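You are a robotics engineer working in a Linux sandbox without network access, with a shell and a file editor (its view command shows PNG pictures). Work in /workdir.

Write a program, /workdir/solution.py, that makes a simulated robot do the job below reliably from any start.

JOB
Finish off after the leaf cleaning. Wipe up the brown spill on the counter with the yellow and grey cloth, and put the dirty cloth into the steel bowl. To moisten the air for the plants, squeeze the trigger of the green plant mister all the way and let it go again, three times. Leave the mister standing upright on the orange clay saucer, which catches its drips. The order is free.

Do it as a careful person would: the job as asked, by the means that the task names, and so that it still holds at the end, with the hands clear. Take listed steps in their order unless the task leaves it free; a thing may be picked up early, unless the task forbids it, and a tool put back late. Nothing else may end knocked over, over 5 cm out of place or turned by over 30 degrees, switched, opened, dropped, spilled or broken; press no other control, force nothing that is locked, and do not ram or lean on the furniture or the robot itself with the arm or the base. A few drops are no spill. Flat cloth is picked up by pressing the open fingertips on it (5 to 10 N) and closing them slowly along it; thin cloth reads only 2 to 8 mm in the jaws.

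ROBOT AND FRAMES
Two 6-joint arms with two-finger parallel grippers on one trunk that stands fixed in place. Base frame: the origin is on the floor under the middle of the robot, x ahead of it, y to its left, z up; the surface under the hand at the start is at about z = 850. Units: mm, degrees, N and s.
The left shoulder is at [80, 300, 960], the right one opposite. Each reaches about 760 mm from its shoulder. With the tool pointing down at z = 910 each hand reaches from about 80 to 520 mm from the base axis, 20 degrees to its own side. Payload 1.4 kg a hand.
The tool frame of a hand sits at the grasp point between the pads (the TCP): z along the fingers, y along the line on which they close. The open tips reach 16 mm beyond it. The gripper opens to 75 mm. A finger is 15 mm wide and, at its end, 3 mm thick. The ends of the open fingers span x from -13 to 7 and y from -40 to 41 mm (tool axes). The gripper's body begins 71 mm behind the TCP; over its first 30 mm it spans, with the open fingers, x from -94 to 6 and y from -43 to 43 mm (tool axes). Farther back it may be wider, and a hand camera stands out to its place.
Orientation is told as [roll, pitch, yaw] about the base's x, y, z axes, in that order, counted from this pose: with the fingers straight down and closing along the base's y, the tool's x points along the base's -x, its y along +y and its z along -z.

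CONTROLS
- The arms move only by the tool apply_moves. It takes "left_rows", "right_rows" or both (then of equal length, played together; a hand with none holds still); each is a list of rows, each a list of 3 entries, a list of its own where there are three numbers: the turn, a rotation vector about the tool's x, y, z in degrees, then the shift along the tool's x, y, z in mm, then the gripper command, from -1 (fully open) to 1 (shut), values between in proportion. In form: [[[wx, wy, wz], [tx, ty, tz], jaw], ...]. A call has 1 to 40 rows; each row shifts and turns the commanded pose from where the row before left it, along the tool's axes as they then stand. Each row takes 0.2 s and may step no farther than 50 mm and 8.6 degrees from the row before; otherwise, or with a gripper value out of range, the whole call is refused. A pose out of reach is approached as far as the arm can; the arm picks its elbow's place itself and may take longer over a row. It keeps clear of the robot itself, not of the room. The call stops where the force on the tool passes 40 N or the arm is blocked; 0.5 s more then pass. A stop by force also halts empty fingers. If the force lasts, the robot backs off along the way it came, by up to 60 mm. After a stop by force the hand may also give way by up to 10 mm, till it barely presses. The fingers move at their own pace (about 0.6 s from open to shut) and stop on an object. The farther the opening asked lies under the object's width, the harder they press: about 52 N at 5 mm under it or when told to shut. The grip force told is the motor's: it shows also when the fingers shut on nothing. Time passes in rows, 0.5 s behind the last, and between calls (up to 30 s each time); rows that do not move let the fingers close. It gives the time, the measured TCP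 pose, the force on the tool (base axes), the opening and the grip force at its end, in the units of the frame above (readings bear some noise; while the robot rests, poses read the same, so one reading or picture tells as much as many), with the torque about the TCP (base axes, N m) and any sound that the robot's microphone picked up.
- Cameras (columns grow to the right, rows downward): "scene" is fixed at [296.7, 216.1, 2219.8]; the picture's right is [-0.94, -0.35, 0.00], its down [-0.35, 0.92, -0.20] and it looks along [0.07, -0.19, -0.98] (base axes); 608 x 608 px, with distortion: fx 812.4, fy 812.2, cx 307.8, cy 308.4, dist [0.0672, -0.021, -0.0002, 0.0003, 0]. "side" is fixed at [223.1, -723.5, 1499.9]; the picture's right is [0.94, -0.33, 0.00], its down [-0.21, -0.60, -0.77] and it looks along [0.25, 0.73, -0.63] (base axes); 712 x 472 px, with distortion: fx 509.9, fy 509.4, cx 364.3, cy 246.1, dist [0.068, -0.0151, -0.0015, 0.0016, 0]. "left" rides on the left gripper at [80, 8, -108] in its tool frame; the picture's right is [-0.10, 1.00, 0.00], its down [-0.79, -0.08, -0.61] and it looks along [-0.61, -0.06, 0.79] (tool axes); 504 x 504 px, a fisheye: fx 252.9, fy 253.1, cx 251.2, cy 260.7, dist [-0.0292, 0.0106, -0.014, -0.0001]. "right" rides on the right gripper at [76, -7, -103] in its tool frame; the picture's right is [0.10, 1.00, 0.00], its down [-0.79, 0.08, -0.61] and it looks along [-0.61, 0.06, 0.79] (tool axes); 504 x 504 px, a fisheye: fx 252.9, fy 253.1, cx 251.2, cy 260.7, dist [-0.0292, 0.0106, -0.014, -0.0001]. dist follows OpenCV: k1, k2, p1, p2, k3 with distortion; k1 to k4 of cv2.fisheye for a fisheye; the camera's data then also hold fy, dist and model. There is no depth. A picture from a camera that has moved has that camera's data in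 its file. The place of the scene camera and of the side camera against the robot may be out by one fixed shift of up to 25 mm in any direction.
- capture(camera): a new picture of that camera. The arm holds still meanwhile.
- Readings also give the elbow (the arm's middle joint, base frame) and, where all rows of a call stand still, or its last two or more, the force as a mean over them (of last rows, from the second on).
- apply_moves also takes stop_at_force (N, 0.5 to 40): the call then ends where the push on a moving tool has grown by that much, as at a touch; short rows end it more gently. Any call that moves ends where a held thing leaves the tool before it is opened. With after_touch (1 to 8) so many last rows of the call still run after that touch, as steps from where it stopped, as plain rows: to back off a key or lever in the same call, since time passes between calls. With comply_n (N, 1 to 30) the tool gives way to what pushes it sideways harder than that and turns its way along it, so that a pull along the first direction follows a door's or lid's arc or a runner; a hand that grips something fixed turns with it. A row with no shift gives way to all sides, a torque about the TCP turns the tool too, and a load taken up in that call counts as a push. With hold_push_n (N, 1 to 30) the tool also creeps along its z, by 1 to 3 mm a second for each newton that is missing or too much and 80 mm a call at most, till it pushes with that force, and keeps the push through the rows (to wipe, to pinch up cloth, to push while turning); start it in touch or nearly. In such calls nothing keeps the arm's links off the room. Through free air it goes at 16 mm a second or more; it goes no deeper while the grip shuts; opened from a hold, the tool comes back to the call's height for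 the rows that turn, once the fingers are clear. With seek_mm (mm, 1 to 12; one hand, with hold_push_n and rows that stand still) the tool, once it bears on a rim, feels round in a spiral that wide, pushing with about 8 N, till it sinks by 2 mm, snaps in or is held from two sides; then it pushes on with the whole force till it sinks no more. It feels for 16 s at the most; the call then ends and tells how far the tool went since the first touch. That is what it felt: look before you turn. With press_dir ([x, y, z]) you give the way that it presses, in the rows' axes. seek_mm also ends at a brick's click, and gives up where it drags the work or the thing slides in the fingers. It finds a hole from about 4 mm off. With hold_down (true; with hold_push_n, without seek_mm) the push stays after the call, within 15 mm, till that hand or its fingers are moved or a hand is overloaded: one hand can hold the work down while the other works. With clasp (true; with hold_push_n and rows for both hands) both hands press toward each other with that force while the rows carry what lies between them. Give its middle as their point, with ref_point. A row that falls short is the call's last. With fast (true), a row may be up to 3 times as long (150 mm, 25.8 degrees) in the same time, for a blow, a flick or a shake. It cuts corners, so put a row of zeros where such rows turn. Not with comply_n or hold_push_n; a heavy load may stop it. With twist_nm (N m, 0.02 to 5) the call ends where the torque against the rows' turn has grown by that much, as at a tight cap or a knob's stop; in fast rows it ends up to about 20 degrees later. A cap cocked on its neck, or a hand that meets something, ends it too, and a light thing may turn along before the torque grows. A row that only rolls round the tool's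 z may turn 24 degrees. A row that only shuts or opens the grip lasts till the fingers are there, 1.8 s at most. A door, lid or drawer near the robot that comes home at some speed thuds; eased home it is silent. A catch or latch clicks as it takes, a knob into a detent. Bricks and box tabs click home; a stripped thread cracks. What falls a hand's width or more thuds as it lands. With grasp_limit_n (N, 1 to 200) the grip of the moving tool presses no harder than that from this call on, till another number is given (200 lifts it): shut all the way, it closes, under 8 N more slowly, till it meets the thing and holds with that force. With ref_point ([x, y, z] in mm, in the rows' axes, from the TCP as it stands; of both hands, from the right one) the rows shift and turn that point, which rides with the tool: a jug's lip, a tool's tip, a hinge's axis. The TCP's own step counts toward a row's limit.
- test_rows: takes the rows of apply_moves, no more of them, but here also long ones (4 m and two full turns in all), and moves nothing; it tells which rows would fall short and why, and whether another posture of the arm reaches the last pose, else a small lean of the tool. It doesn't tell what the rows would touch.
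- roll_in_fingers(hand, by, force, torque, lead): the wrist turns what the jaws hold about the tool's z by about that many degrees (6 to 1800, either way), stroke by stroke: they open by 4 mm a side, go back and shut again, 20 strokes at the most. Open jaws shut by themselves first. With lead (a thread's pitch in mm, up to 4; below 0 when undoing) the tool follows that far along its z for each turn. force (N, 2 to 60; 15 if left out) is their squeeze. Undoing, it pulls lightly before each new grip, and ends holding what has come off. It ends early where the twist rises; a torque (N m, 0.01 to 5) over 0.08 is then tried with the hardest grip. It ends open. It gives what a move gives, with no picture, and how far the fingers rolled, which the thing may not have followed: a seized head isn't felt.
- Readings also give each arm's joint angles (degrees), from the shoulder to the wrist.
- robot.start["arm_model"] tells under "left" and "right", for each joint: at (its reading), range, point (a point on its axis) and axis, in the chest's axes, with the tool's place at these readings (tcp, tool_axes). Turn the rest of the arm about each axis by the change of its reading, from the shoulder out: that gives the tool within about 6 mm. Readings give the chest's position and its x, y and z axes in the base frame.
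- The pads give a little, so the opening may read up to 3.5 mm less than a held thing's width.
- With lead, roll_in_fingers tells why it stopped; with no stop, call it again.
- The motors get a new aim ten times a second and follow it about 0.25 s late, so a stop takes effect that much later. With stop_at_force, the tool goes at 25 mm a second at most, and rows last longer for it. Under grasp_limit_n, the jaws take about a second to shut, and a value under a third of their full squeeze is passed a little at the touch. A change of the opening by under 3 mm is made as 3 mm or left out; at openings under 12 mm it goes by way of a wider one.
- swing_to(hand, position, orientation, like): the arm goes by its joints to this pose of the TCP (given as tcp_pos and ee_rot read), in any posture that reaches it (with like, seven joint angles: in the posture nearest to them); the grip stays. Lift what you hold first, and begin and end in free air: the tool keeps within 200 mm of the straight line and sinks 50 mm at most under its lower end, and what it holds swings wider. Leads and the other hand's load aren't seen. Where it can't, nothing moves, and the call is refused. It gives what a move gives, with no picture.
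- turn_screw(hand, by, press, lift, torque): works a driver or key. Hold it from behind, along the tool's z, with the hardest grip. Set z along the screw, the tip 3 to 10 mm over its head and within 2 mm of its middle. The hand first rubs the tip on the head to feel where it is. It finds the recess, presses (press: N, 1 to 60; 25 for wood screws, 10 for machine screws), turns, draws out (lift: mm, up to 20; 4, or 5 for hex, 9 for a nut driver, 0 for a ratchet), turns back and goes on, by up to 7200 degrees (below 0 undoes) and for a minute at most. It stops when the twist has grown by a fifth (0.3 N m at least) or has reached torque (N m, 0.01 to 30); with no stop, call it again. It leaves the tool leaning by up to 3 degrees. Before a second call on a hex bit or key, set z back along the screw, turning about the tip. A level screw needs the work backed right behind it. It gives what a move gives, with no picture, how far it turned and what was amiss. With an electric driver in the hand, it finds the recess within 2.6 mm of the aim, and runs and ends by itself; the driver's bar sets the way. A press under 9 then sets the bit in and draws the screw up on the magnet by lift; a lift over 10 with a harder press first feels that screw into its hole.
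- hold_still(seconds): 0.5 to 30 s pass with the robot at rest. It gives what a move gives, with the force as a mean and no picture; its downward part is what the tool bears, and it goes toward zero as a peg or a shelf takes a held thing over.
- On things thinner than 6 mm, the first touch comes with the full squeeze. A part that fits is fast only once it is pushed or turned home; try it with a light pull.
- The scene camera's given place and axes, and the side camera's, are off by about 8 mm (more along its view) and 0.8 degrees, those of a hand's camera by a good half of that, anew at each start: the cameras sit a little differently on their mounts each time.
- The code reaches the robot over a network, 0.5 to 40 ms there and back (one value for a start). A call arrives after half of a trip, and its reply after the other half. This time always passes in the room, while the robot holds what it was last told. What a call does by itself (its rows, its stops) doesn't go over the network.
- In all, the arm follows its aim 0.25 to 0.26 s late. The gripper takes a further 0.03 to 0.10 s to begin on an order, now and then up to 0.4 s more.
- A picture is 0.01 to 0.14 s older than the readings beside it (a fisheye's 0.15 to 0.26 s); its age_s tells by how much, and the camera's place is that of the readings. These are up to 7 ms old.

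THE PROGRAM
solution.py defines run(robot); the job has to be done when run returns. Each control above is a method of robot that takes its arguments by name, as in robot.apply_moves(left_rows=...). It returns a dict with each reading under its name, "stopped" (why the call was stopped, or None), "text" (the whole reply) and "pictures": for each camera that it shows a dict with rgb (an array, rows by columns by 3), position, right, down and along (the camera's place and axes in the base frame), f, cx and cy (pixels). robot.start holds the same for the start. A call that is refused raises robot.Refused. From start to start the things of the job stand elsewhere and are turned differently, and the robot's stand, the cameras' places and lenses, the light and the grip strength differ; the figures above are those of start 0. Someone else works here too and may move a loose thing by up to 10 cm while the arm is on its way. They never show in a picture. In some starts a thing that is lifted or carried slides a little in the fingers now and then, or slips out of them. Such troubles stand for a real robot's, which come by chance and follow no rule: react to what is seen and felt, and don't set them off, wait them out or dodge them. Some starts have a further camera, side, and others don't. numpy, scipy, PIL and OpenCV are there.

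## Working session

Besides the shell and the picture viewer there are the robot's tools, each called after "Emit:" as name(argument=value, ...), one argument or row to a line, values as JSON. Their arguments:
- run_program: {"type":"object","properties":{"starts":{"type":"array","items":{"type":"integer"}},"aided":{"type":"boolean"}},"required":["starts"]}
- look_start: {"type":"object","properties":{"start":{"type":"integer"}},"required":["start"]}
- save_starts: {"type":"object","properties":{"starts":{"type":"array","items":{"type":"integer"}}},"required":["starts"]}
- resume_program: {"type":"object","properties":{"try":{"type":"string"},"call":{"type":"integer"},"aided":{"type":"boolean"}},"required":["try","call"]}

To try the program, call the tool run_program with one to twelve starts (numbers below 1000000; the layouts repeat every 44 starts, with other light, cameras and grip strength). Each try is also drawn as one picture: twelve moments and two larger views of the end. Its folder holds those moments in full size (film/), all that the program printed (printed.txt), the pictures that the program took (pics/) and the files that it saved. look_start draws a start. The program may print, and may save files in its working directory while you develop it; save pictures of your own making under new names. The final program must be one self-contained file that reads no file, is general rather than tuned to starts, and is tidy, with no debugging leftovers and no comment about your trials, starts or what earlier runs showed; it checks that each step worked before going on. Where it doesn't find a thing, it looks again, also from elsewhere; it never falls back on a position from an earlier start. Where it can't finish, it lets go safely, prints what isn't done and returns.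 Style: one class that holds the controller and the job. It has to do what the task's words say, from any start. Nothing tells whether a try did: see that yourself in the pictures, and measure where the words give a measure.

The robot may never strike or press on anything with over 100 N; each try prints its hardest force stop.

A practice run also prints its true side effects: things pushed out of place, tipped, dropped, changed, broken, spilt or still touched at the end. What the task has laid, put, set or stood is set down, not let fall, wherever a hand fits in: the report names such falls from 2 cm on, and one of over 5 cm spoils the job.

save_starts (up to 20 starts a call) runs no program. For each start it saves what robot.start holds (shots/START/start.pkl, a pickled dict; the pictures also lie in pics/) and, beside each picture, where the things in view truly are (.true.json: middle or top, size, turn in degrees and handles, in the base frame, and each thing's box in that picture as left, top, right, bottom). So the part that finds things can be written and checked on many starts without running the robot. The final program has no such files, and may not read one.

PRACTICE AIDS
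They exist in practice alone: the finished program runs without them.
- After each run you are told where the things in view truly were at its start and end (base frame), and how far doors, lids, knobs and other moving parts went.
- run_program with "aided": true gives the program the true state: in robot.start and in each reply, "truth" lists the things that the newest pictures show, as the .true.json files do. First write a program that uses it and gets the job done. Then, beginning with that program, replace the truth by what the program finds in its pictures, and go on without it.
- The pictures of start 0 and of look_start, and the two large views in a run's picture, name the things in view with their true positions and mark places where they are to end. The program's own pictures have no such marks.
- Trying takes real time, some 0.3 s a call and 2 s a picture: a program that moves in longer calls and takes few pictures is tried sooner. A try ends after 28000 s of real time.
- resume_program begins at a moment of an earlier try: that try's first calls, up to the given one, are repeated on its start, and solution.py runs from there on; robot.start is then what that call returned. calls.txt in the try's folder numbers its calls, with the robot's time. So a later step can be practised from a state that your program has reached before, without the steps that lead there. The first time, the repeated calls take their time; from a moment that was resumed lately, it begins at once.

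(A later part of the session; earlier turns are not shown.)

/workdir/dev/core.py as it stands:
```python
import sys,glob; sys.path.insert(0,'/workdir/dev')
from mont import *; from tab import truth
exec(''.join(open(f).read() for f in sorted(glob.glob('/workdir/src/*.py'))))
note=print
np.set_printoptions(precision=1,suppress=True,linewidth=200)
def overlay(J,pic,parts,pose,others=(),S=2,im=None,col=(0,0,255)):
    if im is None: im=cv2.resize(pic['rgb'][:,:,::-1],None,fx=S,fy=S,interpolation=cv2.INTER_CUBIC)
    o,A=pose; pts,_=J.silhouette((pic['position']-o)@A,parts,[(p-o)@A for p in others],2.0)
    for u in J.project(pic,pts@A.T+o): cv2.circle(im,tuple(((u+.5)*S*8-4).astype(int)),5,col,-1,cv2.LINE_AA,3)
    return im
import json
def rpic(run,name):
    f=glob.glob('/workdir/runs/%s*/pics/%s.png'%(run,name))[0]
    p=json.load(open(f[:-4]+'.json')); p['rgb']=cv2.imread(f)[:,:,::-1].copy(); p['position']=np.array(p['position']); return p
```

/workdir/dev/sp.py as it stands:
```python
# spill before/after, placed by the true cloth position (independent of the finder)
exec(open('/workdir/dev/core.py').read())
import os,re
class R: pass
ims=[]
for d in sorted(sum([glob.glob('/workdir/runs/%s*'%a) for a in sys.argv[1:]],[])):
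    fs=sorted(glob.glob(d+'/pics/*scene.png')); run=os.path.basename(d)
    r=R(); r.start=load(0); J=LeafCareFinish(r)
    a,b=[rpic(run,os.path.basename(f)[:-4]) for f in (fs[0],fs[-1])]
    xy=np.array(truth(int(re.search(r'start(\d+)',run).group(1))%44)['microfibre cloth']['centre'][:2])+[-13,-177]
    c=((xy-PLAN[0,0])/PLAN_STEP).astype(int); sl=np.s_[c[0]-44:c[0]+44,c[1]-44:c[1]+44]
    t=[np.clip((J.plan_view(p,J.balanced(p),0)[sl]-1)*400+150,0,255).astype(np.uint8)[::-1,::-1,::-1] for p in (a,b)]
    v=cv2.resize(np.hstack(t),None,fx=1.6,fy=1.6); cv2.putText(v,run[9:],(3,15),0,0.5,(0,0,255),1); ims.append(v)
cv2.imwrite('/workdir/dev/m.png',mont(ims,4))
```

Emit:
run_program(
  starts=[1052,1054,1055,1058,1060,1037,1097,1062],
)

```text
start 1052: the program ran to its end; ended at 222 s after 153 calls; force stops 0; side effects: none; picture: runs/065_start1052/film.png
truly, at the start (base frame, mm): microfibre cloth middle [457.0, 190.0, 856.0], its own corners [[582.0, 112.0, 853.0], [598.0, 179.0, 858.0], [346.0, 129.0, 859.0], [323.0, 117.0, 854.0]], 57% lying open; steel mixing bowl middle [468.0, -205.0, 912.0], turned -174.0 degrees; trigger of the mister middle [660.0, 79.0, 1030.0], turned to -0.0 degrees (shut 0.0, open 20.0); plant mister middle [660.0, 40.0, 931.0], turned -90.0 degrees; plant saucer middle [794.0, -148.0, 864.0], turned 47.0 degrees; mid-height leaf at the front of the middle plant middle [543.0, 451.0, 1011.0], turned to 0.0 degrees (shut 0.0, open 55.0); wilted leaf middle [608.0, 420.0, 975.0], turned -90.0 degrees; largest low leaf at the front of the middle plant middle [560.0, 486.0, 988.0], turned to 0.0 degrees (shut 0.0, open 55.0); mid-height leaf at the front right of the middle p middle [624.0, 410.0, 1004.0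], turned to 0.3 degrees (shut 0.0, open 55.0); long leaf of the back plant middle [630.0, 280.0, 1054.0], turned to 0.4 degrees (shut 0.0, open 55.0); stalk of the mid-height leaf at the front of the m middle [595.0, 479.0, 1003.0], turned to 0.1 degrees (shut 0.0, open -45.0); stalk of the largest low leaf at the front of the  middle [602.0, 488.0, 979.0], turned to 0.0 degrees (shut 0.0, open -45.0); second largest low leaf at the front of the middle middle [578.0, 513.0, 982.0], turned to -0.0 degrees (shut 0.0, open 55.0); smallest low leaf at the front of the middle plant middle [621.0, 470.0, 984.0], turned to 0.0 degrees (shut 0.0, open 55.0); stalk of the mid-height leaf at the front right of middle [635.0, 451.0, 989.0], turned to 0.0 degrees (shut 0.0, open -45.0); stalk of the smallest low leaf at the front of the middle [631.0, 478.0, 973.0], turned to -0.0 degrees (shut 0.0, open 45.0)
truly, at the end (base frame, mm): microfibre cloth middle [447.0, -203.0, 886.0], its own corners [[428.0, -242.0, 857.0], [458.0, -209.0, 856.0], [387.0, -199.0, 907.0], [415.0, -173.0, 865.0]], 16% lying open; steel mixing bowl middle [468.0, -205.0, 912.0], turned -175.0 degrees; trigger of the mister middle [775.0, -112.0, 1038.0], turned to -0.0 degrees (shut 0.0, open 20.0); plant mister middle [785.0, -150.0, 939.0], turned -75.0 degrees; plant saucer middle [794.0, -148.0, 864.0], turned 47.0 degrees; mid-height leaf at the front of the middle plant middle [543.0, 451.0, 1011.0], turned to 0.0 degrees (shut 0.0, open 55.0); dark leaf of the left plant middle [501.0, 563.0, 1040.0], turned to 0.8 degrees (shut 0.0, open 55.0); low leaf at the front right of the left plant middle [380.0, 609.0, 952.0], turned to 0.5 degrees (shut 0.0, open 55.0); largest low leaf at the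 front of the middle plant middle [560.0, 486.0, 988.0], turned to 0.0 degrees (shut 0.0, open 55.0); mid-height leaf at the front right of the left pla middle [439.0, 631.0, 1027.0], turned to 0.0 degrees (shut 0.0, open 55.0); high leaf at the front of the middle plant middle [569.0, 521.0, 1029.0], turned to 0.1 degrees (shut 0.0, open 55.0); wilted leaf middle [608.0, 420.0, 975.0], turned -90.0 degrees; stalk of the mid-height leaf at the front of the m middle [595.0, 479.0, 1003.0], turned to 0.1 degrees (shut 0.0, open -45.0); second largest low leaf at the front of the middle middle [578.0, 513.0, 982.0], turned to -0.0 degrees (shut 0.0, open 55.0); mid-height leaf at the front right of the middle p middle [624.0, 410.0, 1004.0], turned to 0.3 degrees (shut 0.0, open 55.0); smaller high leaf at the front of the left plant middle [386.0, 683.0, 1077.0], turned to 0.1 degrees (shut 0.0, open 55.0)
truly, parts that move: trigger of the mister turns from 0 (shut) to 20 (open) degrees: -0 at the start, -0 to 20 on the way, -0 at the end; mid-height leaf at the front of the middle plant turns from 0 (shut) to 55 (open) degrees: 0 at the start, 0 to 0 on the way, 0 at the end; largest low leaf at the front of the middle plant turns from 0 (shut) to 55 (open) degrees: 0 at the start, 0 to 0 on the way, 0 at the end; mid-height leaf at the front right of the middle p turns from 0 (shut) to 55 (open) degrees: 0.3 at the start, 0.3 to 0.3 on the way, 0.3 at the end; long leaf of the back plant turns from 0 (shut) to 55 (open) degrees: 0.4 at the start, 0.4 to 0.4 on the way, 0.4 at the end; stalk of the mid-height leaf at the front of the m turns from 0 (shut) to -45 (open) degrees: 0.1 at the start, 0.1 to 0.1 on the way, 0.1 at the end; stalk of the largest low leaf at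 the front of the  turns from 0 (shut) to -45 (open) degrees: 0 at the start, 0 to 0 on the way, 0 at the end; second largest low leaf at the front of the middle turns from 0 (shut) to 55 (open) degrees: -0 at the start, -0 to -0 on the way, -0 at the end

start 1054: the program ran to its end; ended at 253 s after 203 calls; force stops 0; side effects: none; picture: runs/065_start1054/film.png
truly, at the start (base frame, mm): microfibre cloth middle [507.0, 240.0, 856.0], its own corners [[632.0, 162.0, 853.0], [648.0, 229.0, 858.0], [396.0, 179.0, 859.0], [373.0, 167.0, 854.0]], 57% lying open; steel mixing bowl middle [509.0, -160.0, 912.0], turned 166.0 degrees; trigger of the mister middle [710.0, 129.0, 1030.0], turned to -0.0 degrees (shut 0.0, open 20.0); plant mister middle [710.0, 90.0, 931.0], turned -90.0 degrees; plant saucer middle [794.0, -164.0, 864.0], turned 42.0 degrees; mid-height leaf at the front of the middle plant middle [593.0, 501.0, 1011.0], turned to 0.0 degrees (shut 0.0, open 55.0); wilted leaf middle [658.0, 470.0, 975.0], turned -90.0 degrees; long leaf of the back plant middle [680.0, 330.0, 1054.0], turned to 0.4 degrees (shut 0.0, open 55.0); largest low leaf at the front of the middle plant middle [610.0, 536.0, 988.0], turned to 0.0 degrees (shut 0.0, open 55.0); mid-height leaf at the front right of the middle p middle [674.0, 460.0, 1004.0], turned to 0.3 degrees (shut 0.0, open 55.0); stalk of the mid-height leaf at the front of the m middle [645.0, 529.0, 1003.0], turned to 0.1 degrees (shut 0.0, open -45.0); stalk of the largest low leaf at the front of the  middle [652.0, 538.0, 979.0], turned to 0.0 degrees (shut 0.0, open -45.0); second largest low leaf at the front of the middle middle [628.0, 563.0, 982.0], turned to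 -0.0 degrees (shut 0.0, open 55.0); smallest low leaf at the front of the middle plant middle [671.0, 520.0, 984.0], turned to 0.0 degrees (shut 0.0, open 55.0); stalk of the mid-height leaf at the front right of middle [685.0, 501.0, 989.0], turned to 0.0 degrees (shut 0.0, open -45.0); low leaf at the front right of the left plant middle [430.0, 659.0, 952.0], turned to 0.5 degrees (shut 0.0, open 55.0)
truly, at the end (base frame, mm): microfibre cloth middle [503.0, -153.0, 882.0], its own corners [[470.0, -146.0, 857.0], [523.0, -213.0, 857.0], [434.0, -183.0, 902.0], [452.0, -170.0, 860.0]], 19% lying open; steel mixing bowl middle [509.0, -160.0, 912.0], turned 166.0 degrees; trigger of the mister middle [763.0, -135.0, 1038.0], turned to -0.0 degrees (shut 0.0, open 20.0); plant mister middle [790.0, -163.0, 939.0], turned -47.0 degrees; plant saucer middle [794.0, -164.0, 864.0], turned 42.0 degrees; mid-height leaf at the front of the middle plant middle [593.0, 501.0, 1011.0], turned to 0.0 degrees (shut 0.0, open 55.0); low leaf at the front right of the left plant middle [430.0, 659.0, 952.0], turned to 0.5 degrees (shut 0.0, open 55.0); dark leaf of the left plant middle [551.0, 613.0, 1040.0], turned to 0.8 degrees (shut 0.0, open 55.0); wilted leaf middle [658.0, 470.0, 975.0], turned -90.0 degrees; mid-height leaf at the front right of the left pla middle [489.0, 681.0, 1027.0], turned to 0.0 degrees (shut 0.0, open 55.0); high leaf at the front of the middle plant middle [619.0, 571.0, 1029.0], turned to 0.1 degrees (shut 0.0, open 55.0); long leaf of the back plant middle [680.0, 330.0, 1054.0], turned to 0.4 degrees (shut 0.0, open 55.0); stalk of the mid-height leaf at the front of the m middle [645.0, 529.0, 1003.0], turned to 0.1 degrees (shut 0.0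, open -45.0); mid-height leaf at the front right of the middle p middle [674.0, 460.0, 1004.0], turned to 0.3 degrees (shut 0.0, open 55.0); smaller high leaf at the front of the left plant middle [436.0, 733.0, 1077.0], turned to 0.1 degrees (shut 0.0, open 55.0); second largest low leaf at the front of the middle middle [628.0, 563.0, 982.0], turned to -0.0 degrees (shut 0.0, open 55.0)
truly, parts that move: trigger of the mister turns from 0 (shut) to 20 (open) degrees: -0 at the start, -0 to 20 on the way, -0 at the end; mid-height leaf at the front of the middle plant turns from 0 (shut) to 55 (open) degrees: 0 at the start, 0 to 0 on the way, 0 at the end; long leaf of the back plant turns from 0 (shut) to 55 (open) degrees: 0.4 at the start, 0.4 to 0.4 on the way, 0.4 at the end; largest low leaf at the front of the middle plant turns from 0 (shut) to 55 (open) degrees: 0 at the start, 0 to 0 on the way, 0 at the end; mid-height leaf at the front right of the middle p turns from 0 (shut) to 55 (open) degrees: 0.3 at the start, 0.3 to 0.3 on the way, 0.3 at the end; stalk of the mid-height leaf at the front of the m turns from 0 (shut) to -45 (open) degrees: 0.1 at the start, 0.1 to 0.1 on the way, 0.1 at the end; stalk of the largest low leaf at the front of the  turns from 0 (shut) to -45 (open) degrees: 0 at the start, 0 to 0 on the way, 0 at the end; second largest low leaf at the front of the middle turns from 0 (shut) to 55 (open) degrees: -0 at the start, -0 to -0 on the way, -0 at the end

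start 1055: the program ran to its end; ended at 200 s after 145 calls; force stops 0; side effects: none; picture: runs/065_start1055/film.png
truly, at the start (base frame, mm): microfibre cloth middle [457.0, 190.0, 856.0], its own corners [[582.0, 112.0, 853.0], [598.0, 179.0, 858.0], [346.0, 129.0, 859.0], [323.0, 117.0, 854.0]], 57% lying open; steel mixing bowl middle [433.0, -204.0, 912.0], turned 93.0 degrees; trigger of the mister middle [660.0, 79.0, 1030.0], turned to -0.0 degrees (shut 0.0, open 20.0); plant mister middle [660.0, 40.0, 931.0], turned -90.0 degrees; plant saucer middle [820.0, -137.0, 864.0], turned 70.0 degrees; mid-height leaf at the front of the middle plant middle [543.0, 451.0, 1011.0], turned to 0.0 degrees (shut 0.0, open 55.0); wilted leaf middle [608.0, 420.0, 975.0], turned -90.0 degrees; largest low leaf at the front of the middle plant middle [560.0, 486.0, 988.0], turned to 0.0 degrees (shut 0.0, open 55.0); mid-height leaf at the front right of the middle p middle [624.0, 410.0, 1004.0], turned to 0.3 degrees (shut 0.0, open 55.0); long leaf of the back plant middle [630.0, 280.0, 1054.0], turned to 0.4 degrees (shut 0.0, open 55.0); stalk of the mid-height leaf at the front of the m middle [595.0, 479.0, 1003.0], turned to 0.1 degrees (shut 0.0, open -45.0); stalk of the largest low leaf at the front of the  middle [602.0, 488.0, 979.0], turned to 0.0 degrees (shut 0.0, open -45.0); second largest low leaf at the front of the middle middle [578.0, 513.0, 982.0], turned to -0.0 degrees (shut 0.0, open 55.0); smallest low leaf at the front of the middle plant middle [621.0, 470.0, 984.0], turned to 0.0 degrees (shut 0.0, open 55.0); stalk of the mid-height leaf at the front right of middle [635.0, 451.0, 989.0], turned to 0.0 degrees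 (shut 0.0, open -45.0); stalk of the smallest low leaf at the front of the middle [631.0, 478.0, 973.0], turned to -0.0 degrees (shut 0.0, open 45.0)
truly, at the end (base frame, mm): microfibre cloth middle [421.0, -209.0, 884.0], its own corners [[409.0, -246.0, 857.0], [390.0, -203.0, 859.0], [374.0, -184.0, 871.0], [372.0, -156.0, 883.0]], 18% lying open; steel mixing bowl middle [433.0, -204.0, 912.0], turned 93.0 degrees; trigger of the mister middle [794.0, -97.0, 1038.0], turned to -0.0 degrees (shut 0.0, open 20.0); plant mister middle [803.0, -135.0, 939.0], turned -77.0 degrees; plant saucer middle [820.0, -137.0, 864.0], turned 70.0 degrees; mid-height leaf at the front of the middle plant middle [543.0, 451.0, 1011.0], turned to 0.0 degrees (shut 0.0, open 55.0); dark leaf of the left plant middle [501.0, 563.0, 1040.0], turned to 0.8 degrees (shut 0.0, open 55.0); low leaf at the front right of the left plant middle [380.0, 609.0, 952.0], turned to 0.5 degrees (shut 0.0, open 55.0); mid-height leaf at the front right of the left pla middle [439.0, 631.0, 1027.0], turned to 0.0 degrees (shut 0.0, open 55.0); high leaf at the front of the middle plant middle [569.0, 521.0, 1029.0], turned to 0.1 degrees (shut 0.0, open 55.0); wilted leaf middle [608.0, 420.0, 975.0], turned -90.0 degrees; stalk of the mid-height leaf at the front of the m middle [595.0, 479.0, 1003.0], turned to 0.1 degrees (shut 0.0, open -45.0); mid-height leaf at the front right of the middle p middle [624.0, 410.0, 1004.0], turned to 0.3 degrees (shut 0.0, open 55.0); long leaf of the back plant middle [630.0, 280.0, 1054.0], turned to 0.4 degrees (shut 0.0, open 55.0); stalk of the high leaf at the front of the middle  middle [609.0, 504.0, 1004.0], turned to 0.0 degrees (shut 0.0, open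 -45.0); high leaf at the front right of the middle plant middle [635.0, 455.0, 1031.0], turned to 0.0 degrees (shut 0.0, open 55.0)
truly, parts that move: trigger of the mister turns from 0 (shut) to 20 (open) degrees: -0 at the start, -0 to 20 on the way, -0 at the end; mid-height leaf at the front of the middle plant turns from 0 (shut) to 55 (open) degrees: 0 at the start, 0 to 0 on the way, 0 at the end; largest low leaf at the front of the middle plant turns from 0 (shut) to 55 (open) degrees: 0 at the start, 0 to 0 on the way, 0 at the end; mid-height leaf at the front right of the middle p turns from 0 (shut) to 55 (open) degrees: 0.3 at the start, 0.3 to 0.3 on the way, 0.3 at the end; long leaf of the back plant turns from 0 (shut) to 55 (open) degrees: 0.4 at the start, 0.4 to 0.4 on the way, 0.4 at the end; stalk of the mid-height leaf at the front of the m turns from 0 (shut) to -45 (open) degrees: 0.1 at the start, 0.1 to 0.1 on the way, 0.1 at the end; stalk of the largest low leaf at the front of the  turns from 0 (shut) to -45 (open) degrees: 0 at the start, 0 to 0 on the way, 0 at the end; second largest low leaf at the front of the middle turns from 0 (shut) to 55 (open) degrees: -0 at the start, -0 to -0 on the way, -0 at the end

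start 1058: the program ran to its end; ended at 217 s after 162 calls; force stops 0; side effects: none; picture: runs/065_start1058/film.png
truly, at the start (base frame, mm): microfibre cloth middle [457.0, 140.0, 856.0], its own corners [[582.0, 62.0, 853.0], [598.0, 129.0, 858.0], [346.0, 79.0, 859.0], [323.0, 67.0, 854.0]], 57% lying open; steel mixing bowl middle [431.0, -269.0, 912.0], turned 7.0 degrees; trigger of the mister middle [660.0, 29.0, 1030.0], turned to -0.0 degrees (shut 0.0, open 20.0); plant mister middle [660.0, -10.0, 931.0], turned -90.0 degrees; plant saucer middle [810.0, -165.0, 864.0], turned 155.0 degrees; mid-height leaf at the front of the middle plant middle [543.0, 401.0, 1011.0], turned to 0.0 degrees (shut 0.0, open 55.0); low leaf at the front right of the left plant middle [380.0, 559.0, 952.0], turned to 0.5 degrees (shut 0.0, open 55.0); dark leaf of the left plant middle [501.0, 513.0, 1040.0], turned to 0.8 degrees (shut 0.0, open 55.0); largest low leaf at the front of the middle plant middle [560.0, 436.0, 988.0], turned to 0.0 degrees (shut 0.0, open 55.0); wilted leaf middle [608.0, 370.0, 975.0], turned -90.0 degrees; mid-height leaf at the front right of the left pla middle [439.0, 581.0, 1027.0], turned to 0.0 degrees (shut 0.0, open 55.0); high leaf at the front of the middle plant middle [569.0, 471.0, 1029.0], turned to 0.1 degrees (shut 0.0, open 55.0); stalk of the mid-height leaf at the front of the m middle [595.0, 429.0, 1003.0], turned to 0.1 degrees (shut 0.0, open -45.0); second largest low leaf at the front of the middle middle [578.0, 463.0, 982.0], turned to -0.0 degrees (shut 0.0, open 55.0); mid-height leaf at the front right of the middle p middle [624.0, 360.0, 1004.0], turned to 0.3 degrees (shut 0.0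, open 55.0); stalk of the largest low leaf at the front of the  middle [602.0, 438.0, 979.0], turned to 0.0 degrees (shut 0.0, open -45.0)
truly, at the end (base frame, mm): microfibre cloth middle [407.0, -272.0, 888.0], its own corners [[415.0, -289.0, 857.0], [405.0, -284.0, 862.0], [362.0, -248.0, 876.0], [402.0, -258.0, 856.0]], 15% lying open; steel mixing bowl middle [431.0, -269.0, 912.0], turned 7.0 degrees; trigger of the mister middle [797.0, -125.0, 1038.0], turned to -0.0 degrees (shut 0.0, open 20.0); plant mister middle [797.0, -164.0, 939.0], turned -89.0 degrees; plant saucer middle [810.0, -165.0, 864.0], turned 155.0 degrees; low leaf at the front right of the left plant middle [380.0, 559.0, 952.0], turned to 0.5 degrees (shut 0.0, open 55.0); dark leaf of the left plant middle [501.0, 513.0, 1040.0], turned to 0.8 degrees (shut 0.0, open 55.0); mid-height leaf at the front of the middle plant middle [543.0, 401.0, 1011.0], turned to 0.0 degrees (shut 0.0, open 55.0); mid-height leaf at the front right of the left pla middle [439.0, 581.0, 1027.0], turned to 0.0 degrees (shut 0.0, open 55.0); largest low leaf at the front of the middle plant middle [560.0, 436.0, 988.0], turned to 0.0 degrees (shut 0.0, open 55.0); smaller high leaf at the front of the left plant middle [386.0, 633.0, 1077.0], turned to 0.1 degrees (shut 0.0, open 55.0); high leaf at the front of the middle plant middle [569.0, 471.0, 1029.0], turned to 0.1 degrees (shut 0.0, open 55.0); second largest low leaf at the front of the middle middle [578.0, 463.0, 982.0], turned to -0.0 degrees (shut 0.0, open 55.0); wilted leaf middle [608.0, 370.0, 975.0], turned -90.0 degrees; stalk of the mid-height leaf at the front of the m middle [595.0, 429.0, 1003.0], turned to 0.1 degrees (shut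 0.0, open -45.0); larger high leaf at the front of the left plant middle [472.0, 638.0, 1076.0], turned to 0.3 degrees (shut 0.0, open 55.0)
truly, parts that move: trigger of the mister turns from 0 (shut) to 20 (open) degrees: -0 at the start, -0 to 20 on the way, -0 at the end; mid-height leaf at the front of the middle plant turns from 0 (shut) to 55 (open) degrees: 0 at the start, 0 to 0 on the way, 0 at the end; low leaf at the front right of the left plant turns from 0 (shut) to 55 (open) degrees: 0.5 at the start, 0.5 to 0.5 on the way, 0.5 at the end; dark leaf of the left plant turns from 0 (shut) to 55 (open) degrees: 0.8 at the start, 0.8 to 0.8 on the way, 0.8 at the end; largest low leaf at the front of the middle plant turns from 0 (shut) to 55 (open) degrees: 0 at the start, 0 to 0 on the way, 0 at the end; mid-height leaf at the front right of the left pla turns from 0 (shut) to 55 (open) degrees: 0 at the start, 0 to 0 on the way, 0 at the end; high leaf at the front of the middle plant turns from 0 (shut) to 55 (open) degrees: 0.1 at the start, 0.1 to 0.1 on the way, 0.1 at the end; stalk of the mid-height leaf at the front of the m turns from 0 (shut) to -45 (open) degrees: 0.1 at the start, 0.1 to 0.1 on the way, 0.1 at the end

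start 1060: the program ran to its end; ended at 202 s after 147 calls; force stops 0; side effects: none; picture: runs/065_start1060/film.png
truly, at the start (base frame, mm): microfibre cloth middle [457.0, 190.0, 856.0], its own corners [[582.0, 112.0, 853.0], [598.0, 179.0, 858.0], [346.0, 129.0, 859.0], [323.0, 117.0, 854.0]], 57% lying open; steel mixing bowl middle [418.0, -194.0, 912.0], turned -5.0 degrees; trigger of the mister middle [660.0, 79.0, 1030.0], turned to -0.0 degrees (shut 0.0, open 20.0); plant mister middle [660.0, 40.0, 931.0], turned -90.0 degrees; plant saucer middle [743.0, -140.0, 864.0], turned -28.0 degrees; mid-height leaf at the front of the middle plant middle [543.0, 451.0, 1011.0], turned to 0.0 degrees (shut 0.0, open 55.0); wilted leaf middle [608.0, 420.0, 975.0], turned -90.0 degrees; largest low leaf at the front of the middle plant middle [560.0, 486.0, 988.0], turned to 0.0 degrees (shut 0.0, open 55.0); mid-height leaf at the front right of the middle p middle [624.0, 410.0, 1004.0], turned to 0.3 degrees (shut 0.0, open 55.0); long leaf of the back plant middle [630.0, 280.0, 1054.0], turned to 0.4 degrees (shut 0.0, open 55.0); stalk of the mid-height leaf at the front of the m middle [595.0, 479.0, 1003.0], turned to 0.1 degrees (shut 0.0, open -45.0); stalk of the largest low leaf at the front of the  middle [602.0, 488.0, 979.0], turned to 0.0 degrees (shut 0.0, open -45.0); second largest low leaf at the front of the middle middle [578.0, 513.0, 982.0], turned to -0.0 degrees (shut 0.0, open 55.0); smallest low leaf at the front of the middle plant middle [621.0, 470.0, 984.0], turned to 0.0 degrees (shut 0.0, open 55.0); stalk of the mid-height leaf at the front right of middle [635.0, 451.0, 989.0], turned to 0.0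 degrees (shut 0.0, open -45.0); stalk of the smallest low leaf at the front of the middle [631.0, 478.0, 973.0], turned to -0.0 degrees (shut 0.0, open 45.0)
truly, at the end (base frame, mm): microfibre cloth middle [408.0, -204.0, 883.0], its own corners [[406.0, -206.0, 856.0], [394.0, -180.0, 861.0], [333.0, -210.0, 901.0], [335.0, -207.0, 894.0]], 19% lying open; steel mixing bowl middle [418.0, -194.0, 912.0], turned -5.0 degrees; trigger of the mister middle [736.0, -104.0, 1038.0], turned to -0.0 degrees (shut 0.0, open 20.0); plant mister middle [743.0, -143.0, 939.0], turned -81.0 degrees; plant saucer middle [743.0, -140.0, 864.0], turned -28.0 degrees; mid-height leaf at the front of the middle plant middle [543.0, 451.0, 1011.0], turned to 0.0 degrees (shut 0.0, open 55.0); low leaf at the front right of the left plant middle [380.0, 609.0, 952.0], turned to 0.5 degrees (shut 0.0, open 55.0); wilted leaf middle [608.0, 420.0, 975.0], turned -90.0 degrees; mid-height leaf at the front right of the middle p middle [624.0, 410.0, 1004.0], turned to 0.3 degrees (shut 0.0, open 55.0); long leaf of the back plant middle [630.0, 280.0, 1054.0], turned to 0.4 degrees (shut 0.0, open 55.0); high leaf at the front right of the middle plant middle [635.0, 455.0, 1031.0], turned to 0.0 degrees (shut 0.0, open 55.0); larger mid-height leaf at the front left of the ba middle [672.0, 370.0, 1028.0], turned to 0.1 degrees (shut 0.0, open 55.0); silver dragon alocasia in the purple pot middle [655.0, 485.0, 912.0], turned -90.0 degrees; stalk of the long leaf of the back plant middle [722.0, 287.0, 1033.0], turned to 0.1 degrees (shut 0.0, open -45.0); low leaf at the front of the back plant middle [718.0, 320.0, 951.0], turned to 0.0 degrees (shut 0.0, open 55.0); smaller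 high leaf at the front of the back plant middle [744.0, 312.0, 1122.0], turned to 0.3 degrees (shut 0.0, open 55.0)
truly, parts that move: trigger of the mister turns from 0 (shut) to 20 (open) degrees: -0 at the start, -0 to 20 on the way, -0 at the end; mid-height leaf at the front of the middle plant turns from 0 (shut) to 55 (open) degrees: 0 at the start, 0 to 0 on the way, 0 at the end; largest low leaf at the front of the middle plant turns from 0 (shut) to 55 (open) degrees: 0 at the start, 0 to 0 on the way, 0 at the end; mid-height leaf at the front right of the middle p turns from 0 (shut) to 55 (open) degrees: 0.3 at the start, 0.3 to 0.3 on the way, 0.3 at the end; long leaf of the back plant turns from 0 (shut) to 55 (open) degrees: 0.4 at the start, 0.4 to 0.4 on the way, 0.4 at the end; stalk of the mid-height leaf at the front of the m turns from 0 (shut) to -45 (open) degrees: 0.1 at the start, 0.1 to 0.1 on the way, 0.1 at the end; stalk of the largest low leaf at the front of the  turns from 0 (shut) to -45 (open) degrees: 0 at the start, 0 to 0 on the way, 0 at the end; second largest low leaf at the front of the middle turns from 0 (shut) to 55 (open) degrees: -0 at the start, -0 to -0 on the way, -0 at the end

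start 1037: the program ran to its end; ended at 223 s after 174 calls; force stops 0; side effects: none; picture: runs/065_start1037/film.png
truly, at the start (base frame, mm): microfibre cloth middle [457.0, 190.0, 856.0], its own corners [[582.0, 112.0, 853.0], [598.0, 179.0, 858.0], [346.0, 129.0, 859.0], [323.0, 117.0, 854.0]], 57% lying open; steel mixing bowl middle [450.0, -220.0, 912.0], turned -90.0 degrees; trigger of the mister middle [660.0, 79.0, 1030.0], turned to -0.0 degrees (shut 0.0, open 20.0); plant mister middle [660.0, 40.0, 931.0], turned -90.0 degrees; plant saucer middle [708.0, -228.0, 864.0], turned 178.0 degrees; mid-height leaf at the front of the middle plant middle [543.0, 451.0, 1011.0], turned to 0.0 degrees (shut 0.0, open 55.0); wilted leaf middle [608.0, 420.0, 975.0], turned -90.0 degrees; largest low leaf at the front of the middle plant middle [560.0, 486.0, 988.0], turned to 0.0 degrees (shut 0.0, open 55.0); long leaf of the back plant middle [630.0, 280.0, 1054.0], turned to 0.4 degrees (shut 0.0, open 55.0); dark leaf of the left plant middle [501.0, 563.0, 1040.0], turned to 0.8 degrees (shut 0.0, open 55.0); low leaf at the front right of the left plant middle [380.0, 609.0, 952.0], turned to 0.5 degrees (shut 0.0, open 55.0); mid-height leaf at the front right of the middle p middle [624.0, 410.0, 1004.0], turned to 0.3 degrees (shut 0.0, open 55.0); stalk of the mid-height leaf at the front of the m middle [595.0, 479.0, 1003.0], turned to 0.1 degrees (shut 0.0, open -45.0); high leaf at the front of the middle plant middle [569.0, 521.0, 1029.0], turned to 0.1 degrees (shut 0.0, open 55.0); second largest low leaf at the front of the middle middle [578.0, 513.0, 982.0], turned to -0.0 degrees (shut 0.0, open 55.0); stalk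 of the largest low leaf at the front of the  middle [602.0, 488.0, 979.0], turned to 0.0 degrees (shut 0.0, open -45.0)
truly, at the end (base frame, mm): microfibre cloth middle [433.0, -222.0, 883.0], its own corners [[420.0, -283.0, 874.0], [406.0, -256.0, 863.0], [371.0, -194.0, 890.0], [360.0, -205.0, 896.0]], 17% lying open; steel mixing bowl middle [450.0, -220.0, 912.0], turned -90.0 degrees; trigger of the mister middle [674.0, -203.0, 1038.0], turned to -0.0 degrees (shut 0.0, open 20.0); plant mister middle [703.0, -229.0, 939.0], turned -42.0 degrees; plant saucer middle [708.0, -228.0, 864.0], turned 178.0 degrees; mid-height leaf at the front of the middle plant middle [543.0, 451.0, 1011.0], turned to 0.0 degrees (shut 0.0, open 55.0); dark leaf of the left plant middle [501.0, 563.0, 1040.0], turned to 0.8 degrees (shut 0.0, open 55.0); mid-height leaf at the front right of the left pla middle [439.0, 631.0, 1027.0], turned to 0.0 degrees (shut 0.0, open 55.0); wilted leaf middle [608.0, 420.0, 975.0], turned -90.0 degrees; high leaf at the front of the middle plant middle [569.0, 521.0, 1029.0], turned to 0.1 degrees (shut 0.0, open 55.0); stalk of the mid-height leaf at the front of the m middle [595.0, 479.0, 1003.0], turned to 0.1 degrees (shut 0.0, open -45.0); second largest low leaf at the front of the middle middle [578.0, 513.0, 982.0], turned to -0.0 degrees (shut 0.0, open 55.0); mid-height leaf at the front right of the middle p middle [624.0, 410.0, 1004.0], turned to 0.3 degrees (shut 0.0, open 55.0); long leaf of the back plant middle [630.0, 280.0, 1054.0], turned to 0.4 degrees (shut 0.0, open 55.0); stalk of the high leaf at the front of the middle  middle [609.0, 504.0, 1004.0], turned to 0.0 degrees (shut 0.0, open -45.0); high leaf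 at the front right of the middle plant middle [635.0, 455.0, 1031.0], turned to 0.0 degrees (shut 0.0, open 55.0)
truly, parts that move: trigger of the mister turns from 0 (shut) to 20 (open) degrees: -0 at the start, -0 to 20 on the way, -0 at the end; mid-height leaf at the front of the middle plant turns from 0 (shut) to 55 (open) degrees: 0 at the start, 0 to 0 on the way, 0 at the end; largest low leaf at the front of the middle plant turns from 0 (shut) to 55 (open) degrees: 0 at the start, 0 to 0 on the way, 0 at the end; long leaf of the back plant turns from 0 (shut) to 55 (open) degrees: 0.4 at the start, 0.4 to 0.4 on the way, 0.4 at the end; dark leaf of the left plant turns from 0 (shut) to 55 (open) degrees: 0.8 at the start, 0.8 to 0.8 on the way, 0.8 at the end; low leaf at the front right of the left plant turns from 0 (shut) to 55 (open) degrees: 0.5 at the start, 0.5 to 0.5 on the way, 0.5 at the end; mid-height leaf at the front right of the middle p turns from 0 (shut) to 55 (open) degrees: 0.3 at the start, 0.3 to 0.3 on the way, 0.3 at the end; stalk of the mid-height leaf at the front of the m turns from 0 (shut) to -45 (open) degrees: 0.1 at the start, 0.1 to 0.1 on the way, 0.1 at the end

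start 1097: the program ran to its end; ended at 240 s after 175 calls; force stops 0; side effects: none; picture: runs/065_start1097/film.png
truly, at the start (base frame, mm): microfibre cloth middle [507.0, 190.0, 856.0], its own corners [[632.0, 112.0, 853.0], [648.0, 179.0, 858.0], [396.0, 129.0, 859.0], [373.0, 117.0, 854.0]], 57% lying open; steel mixing bowl middle [526.0, -189.0, 912.0], turned -92.0 degrees; trigger of the mister middle [710.0, 79.0, 1030.0], turned to -0.0 degrees (shut 0.0, open 20.0); plant mister middle [710.0, 40.0, 931.0], turned -90.0 degrees; plant saucer middle [827.0, -181.0, 864.0], turned 72.0 degrees; mid-height leaf at the front of the middle plant middle [593.0, 451.0, 1011.0], turned to 0.0 degrees (shut 0.0, open 55.0); wilted leaf middle [658.0, 420.0, 975.0], turned -90.0 degrees; largest low leaf at the front of the middle plant middle [610.0, 486.0, 988.0], turned to 0.0 degrees (shut 0.0, open 55.0); low leaf at the front right of the left plant middle [430.0, 609.0, 952.0], turned to 0.5 degrees (shut 0.0, open 55.0); mid-height leaf at the front right of the middle p middle [674.0, 410.0, 1004.0], turned to 0.3 degrees (shut 0.0, open 55.0); stalk of the mid-height leaf at the front of the m middle [645.0, 479.0, 1003.0], turned to 0.1 degrees (shut 0.0, open -45.0); second largest low leaf at the front of the middle middle [628.0, 513.0, 982.0], turned to -0.0 degrees (shut 0.0, open 55.0); long leaf of the back plant middle [680.0, 280.0, 1054.0], turned to 0.4 degrees (shut 0.0, open 55.0); stalk of the largest low leaf at the front of the  middle [652.0, 488.0, 979.0], turned to 0.0 degrees (shut 0.0, open -45.0); smallest low leaf at the front of the middle plant middle [671.0, 470.0, 984.0], turned to 0.0 degrees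 (shut 0.0, open 55.0); stalk of the mid-height leaf at the front right of middle [685.0, 451.0, 989.0], turned to 0.0 degrees (shut 0.0, open -45.0)
truly, at the end (base frame, mm): microfibre cloth middle [563.0, -174.0, 891.0], its own corners [[550.0, -180.0, 857.0], [580.0, -234.0, 882.0], [492.0, -169.0, 862.0], [504.0, -152.0, 856.0]], 19% lying open; steel mixing bowl middle [526.0, -189.0, 912.0], turned -92.0 degrees; trigger of the mister middle [827.0, -150.0, 1038.0], turned to -0.0 degrees (shut 0.0, open 20.0); plant mister middle [815.0, -187.0, 939.0], turned -109.0 degrees; plant saucer middle [827.0, -181.0, 864.0], turned 72.0 degrees; low leaf at the front right of the left plant middle [430.0, 609.0, 952.0], turned to 0.5 degrees (shut 0.0, open 55.0); mid-height leaf at the front of the middle plant middle [593.0, 451.0, 1011.0], turned to 0.0 degrees (shut 0.0, open 55.0); dark leaf of the left plant middle [551.0, 563.0, 1040.0], turned to 0.8 degrees (shut 0.0, open 55.0); mid-height leaf at the front right of the left pla middle [489.0, 631.0, 1027.0], turned to 0.0 degrees (shut 0.0, open 55.0); largest low leaf at the front of the middle plant middle [610.0, 486.0, 988.0], turned to 0.0 degrees (shut 0.0, open 55.0); smaller high leaf at the front of the left plant middle [436.0, 683.0, 1077.0], turned to 0.1 degrees (shut 0.0, open 55.0); high leaf at the front of the middle plant middle [619.0, 521.0, 1029.0], turned to 0.1 degrees (shut 0.0, open 55.0); wilted leaf middle [658.0, 420.0, 975.0], turned -90.0 degrees; stalk of the mid-height leaf at the front of the m middle [645.0, 479.0, 1003.0], turned to 0.1 degrees (shut 0.0, open -45.0); second largest low leaf at the front of the middle middle [628.0, 513.0, 982.0], turned to -0.0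 degrees (shut 0.0, open 55.0); mid-height leaf at the front right of the middle p middle [674.0, 410.0, 1004.0], turned to 0.3 degrees (shut 0.0, open 55.0)
truly, parts that move: trigger of the mister turns from 0 (shut) to 20 (open) degrees: -0 at the start, -0 to 20 on the way, -0 at the end; mid-height leaf at the front of the middle plant turns from 0 (shut) to 55 (open) degrees: 0 at the start, 0 to 0 on the way, 0 at the end; largest low leaf at the front of the middle plant turns from 0 (shut) to 55 (open) degrees: 0 at the start, 0 to 0 on the way, 0 at the end; low leaf at the front right of the left plant turns from 0 (shut) to 55 (open) degrees: 0.5 at the start, 0.5 to 0.5 on the way, 0.5 at the end; mid-height leaf at the front right of the middle p turns from 0 (shut) to 55 (open) degrees: 0.3 at the start, 0.3 to 0.3 on the way, 0.3 at the end; stalk of the mid-height leaf at the front of the m turns from 0 (shut) to -45 (open) degrees: 0.1 at the start, 0.1 to 0.1 on the way, 0.1 at the end; second largest low leaf at the front of the middle turns from 0 (shut) to 55 (open) degrees: -0 at the start, -0 to -0 on the way, -0 at the end; long leaf of the back plant turns from 0 (shut) to 55 (open) degrees: 0.4 at the start, 0.4 to 0.4 on the way, 0.4 at the end

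start 1062: the program ran to its end; ended at 229 s after 170 calls; force stops 0; side effects: none; picture: runs/065_start1062/film.png
truly, at the start (base frame, mm): microfibre cloth middle [457.0, 140.0, 856.0], its own corners [[582.0, 62.0, 853.0], [598.0, 129.0, 858.0], [346.0, 79.0, 859.0], [323.0, 67.0, 854.0]], 57% lying open; steel mixing bowl middle [443.0, -239.0, 912.0], turned -93.0 degrees; trigger of the mister middle [660.0, 29.0, 1030.0], turned to -0.0 degrees (shut 0.0, open 20.0); plant mister middle [660.0, -10.0, 931.0], turned -90.0 degrees; plant saucer middle [785.0, -216.0, 864.0], turned 122.0 degrees; mid-height leaf at the front of the middle plant middle [543.0, 401.0, 1011.0], turned to 0.0 degrees (shut 0.0, open 55.0); low leaf at the front right of the left plant middle [380.0, 559.0, 952.0], turned to 0.5 degrees (shut 0.0, open 55.0); dark leaf of the left plant middle [501.0, 513.0, 1040.0], turned to 0.8 degrees (shut 0.0, open 55.0); largest low leaf at the front of the middle plant middle [560.0, 436.0, 988.0], turned to 0.0 degrees (shut 0.0, open 55.0); wilted leaf middle [608.0, 370.0, 975.0], turned -90.0 degrees; mid-height leaf at the front right of the left pla middle [439.0, 581.0, 1027.0], turned to 0.0 degrees (shut 0.0, open 55.0); high leaf at the front of the middle plant middle [569.0, 471.0, 1029.0], turned to 0.1 degrees (shut 0.0, open 55.0); stalk of the mid-height leaf at the front of the m middle [595.0, 429.0, 1003.0], turned to 0.1 degrees (shut 0.0, open -45.0); second largest low leaf at the front of the middle middle [578.0, 463.0, 982.0], turned to -0.0 degrees (shut 0.0, open 55.0); mid-height leaf at the front right of the middle p middle [624.0, 360.0, 1004.0], turned to 0.3 degrees (shut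 0.0, open 55.0); stalk of the largest low leaf at the front of the  middle [602.0, 438.0, 979.0], turned to 0.0 degrees (shut 0.0, open -45.0)
truly, at the end (base frame, mm): microfibre cloth middle [430.0, -238.0, 886.0], its own corners [[409.0, -256.0, 856.0], [429.0, -242.0, 861.0], [368.0, -197.0, 909.0], [369.0, -209.0, 885.0]], 18% lying open; steel mixing bowl middle [443.0, -239.0, 912.0], turned -93.0 degrees; trigger of the mister middle [781.0, -177.0, 1038.0], turned to -0.0 degrees (shut 0.0, open 20.0); plant mister middle [782.0, -217.0, 939.0], turned -88.0 degrees; plant saucer middle [785.0, -216.0, 864.0], turned 122.0 degrees; dark leaf of the left plant middle [501.0, 513.0, 1040.0], turned to 0.8 degrees (shut 0.0, open 55.0); mid-height leaf at the front of the middle plant middle [543.0, 401.0, 1011.0], turned to 0.0 degrees (shut 0.0, open 55.0); largest low leaf at the front of the middle plant middle [560.0, 436.0, 988.0], turned to 0.0 degrees (shut 0.0, open 55.0); wilted leaf middle [608.0, 370.0, 975.0], turned -90.0 degrees; mid-height leaf at the front right of the middle p middle [624.0, 360.0, 1004.0], turned to 0.3 degrees (shut 0.0, open 55.0); long leaf of the back plant middle [630.0, 230.0, 1054.0], turned to 0.4 degrees (shut 0.0, open 55.0); larger mid-height leaf at the front left of the ba middle [672.0, 320.0, 1028.0], turned to 0.1 degrees (shut 0.0, open 55.0); silver dragon alocasia in the purple pot middle [655.0, 435.0, 912.0], turned -90.0 degrees; stalk of the long leaf of the back plant middle [722.0, 237.0, 1033.0], turned to 0.1 degrees (shut 0.0, open -45.0); stalk of the larger mid-height leaf at the front l middle [739.0, 271.0, 1000.0], turned to 0.3 degrees (shut 0.0, open -45.0); smaller high leaf at the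 front of the back plant middle [744.0, 262.0, 1122.0], turned to 0.3 degrees (shut 0.0, open 55.0)
truly, parts that move: trigger of the mister turns from 0 (shut) to 20 (open) degrees: -0 at the start, -0 to 20 on the way, -0 at the end; mid-height leaf at the front of the middle plant turns from 0 (shut) to 55 (open) degrees: 0 at the start, 0 to 0 on the way, 0 at the end; low leaf at the front right of the left plant turns from 0 (shut) to 55 (open) degrees: 0.5 at the start, 0.5 to 0.5 on the way, 0.5 at the end; dark leaf of the left plant turns from 0 (shut) to 55 (open) degrees: 0.8 at the start, 0.8 to 0.8 on the way, 0.8 at the end; largest low leaf at the front of the middle plant turns from 0 (shut) to 55 (open) degrees: 0 at the start, 0 to 0 on the way, 0 at the end; mid-height leaf at the front right of the left pla turns from 0 (shut) to 55 (open) degrees: 0 at the start, 0 to 0 on the way, 0 at the end; high leaf at the front of the middle plant turns from 0 (shut) to 55 (open) degrees: 0.1 at the start, 0.1 to 0.1 on the way, 0.1 at the end; stalk of the mid-height leaf at the front of the m turns from 0 (shut) to -45 (open) degrees: 0.1 at the start, 0.1 to 0.1 on the way, 0.1 at the end
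```

```bash
cd /workdir && cat runs/065_start*/printed.txt | head; python dev/sp.py 065_start; ls runs/065_start1052; sed -n 1,12p runs/065_start1052/calls.txt; grep -c . runs/065_start1052/calls.txt
```

```text
calls.txt
film
film.png
pics
printed.txt
solution.py
1 0.1 s capture
2 0.7 s capture
3 3.0 s apply_moves
4 6.0 s apply_moves
5 8.9 s apply_moves
6 8.9 s capture
7 12.0 s apply_moves
8 12.0 s capture
9 13.6 s hold_still
10 13.6 s capture
11 14.6 s apply_moves
12 15.6 s hold_still
153
```

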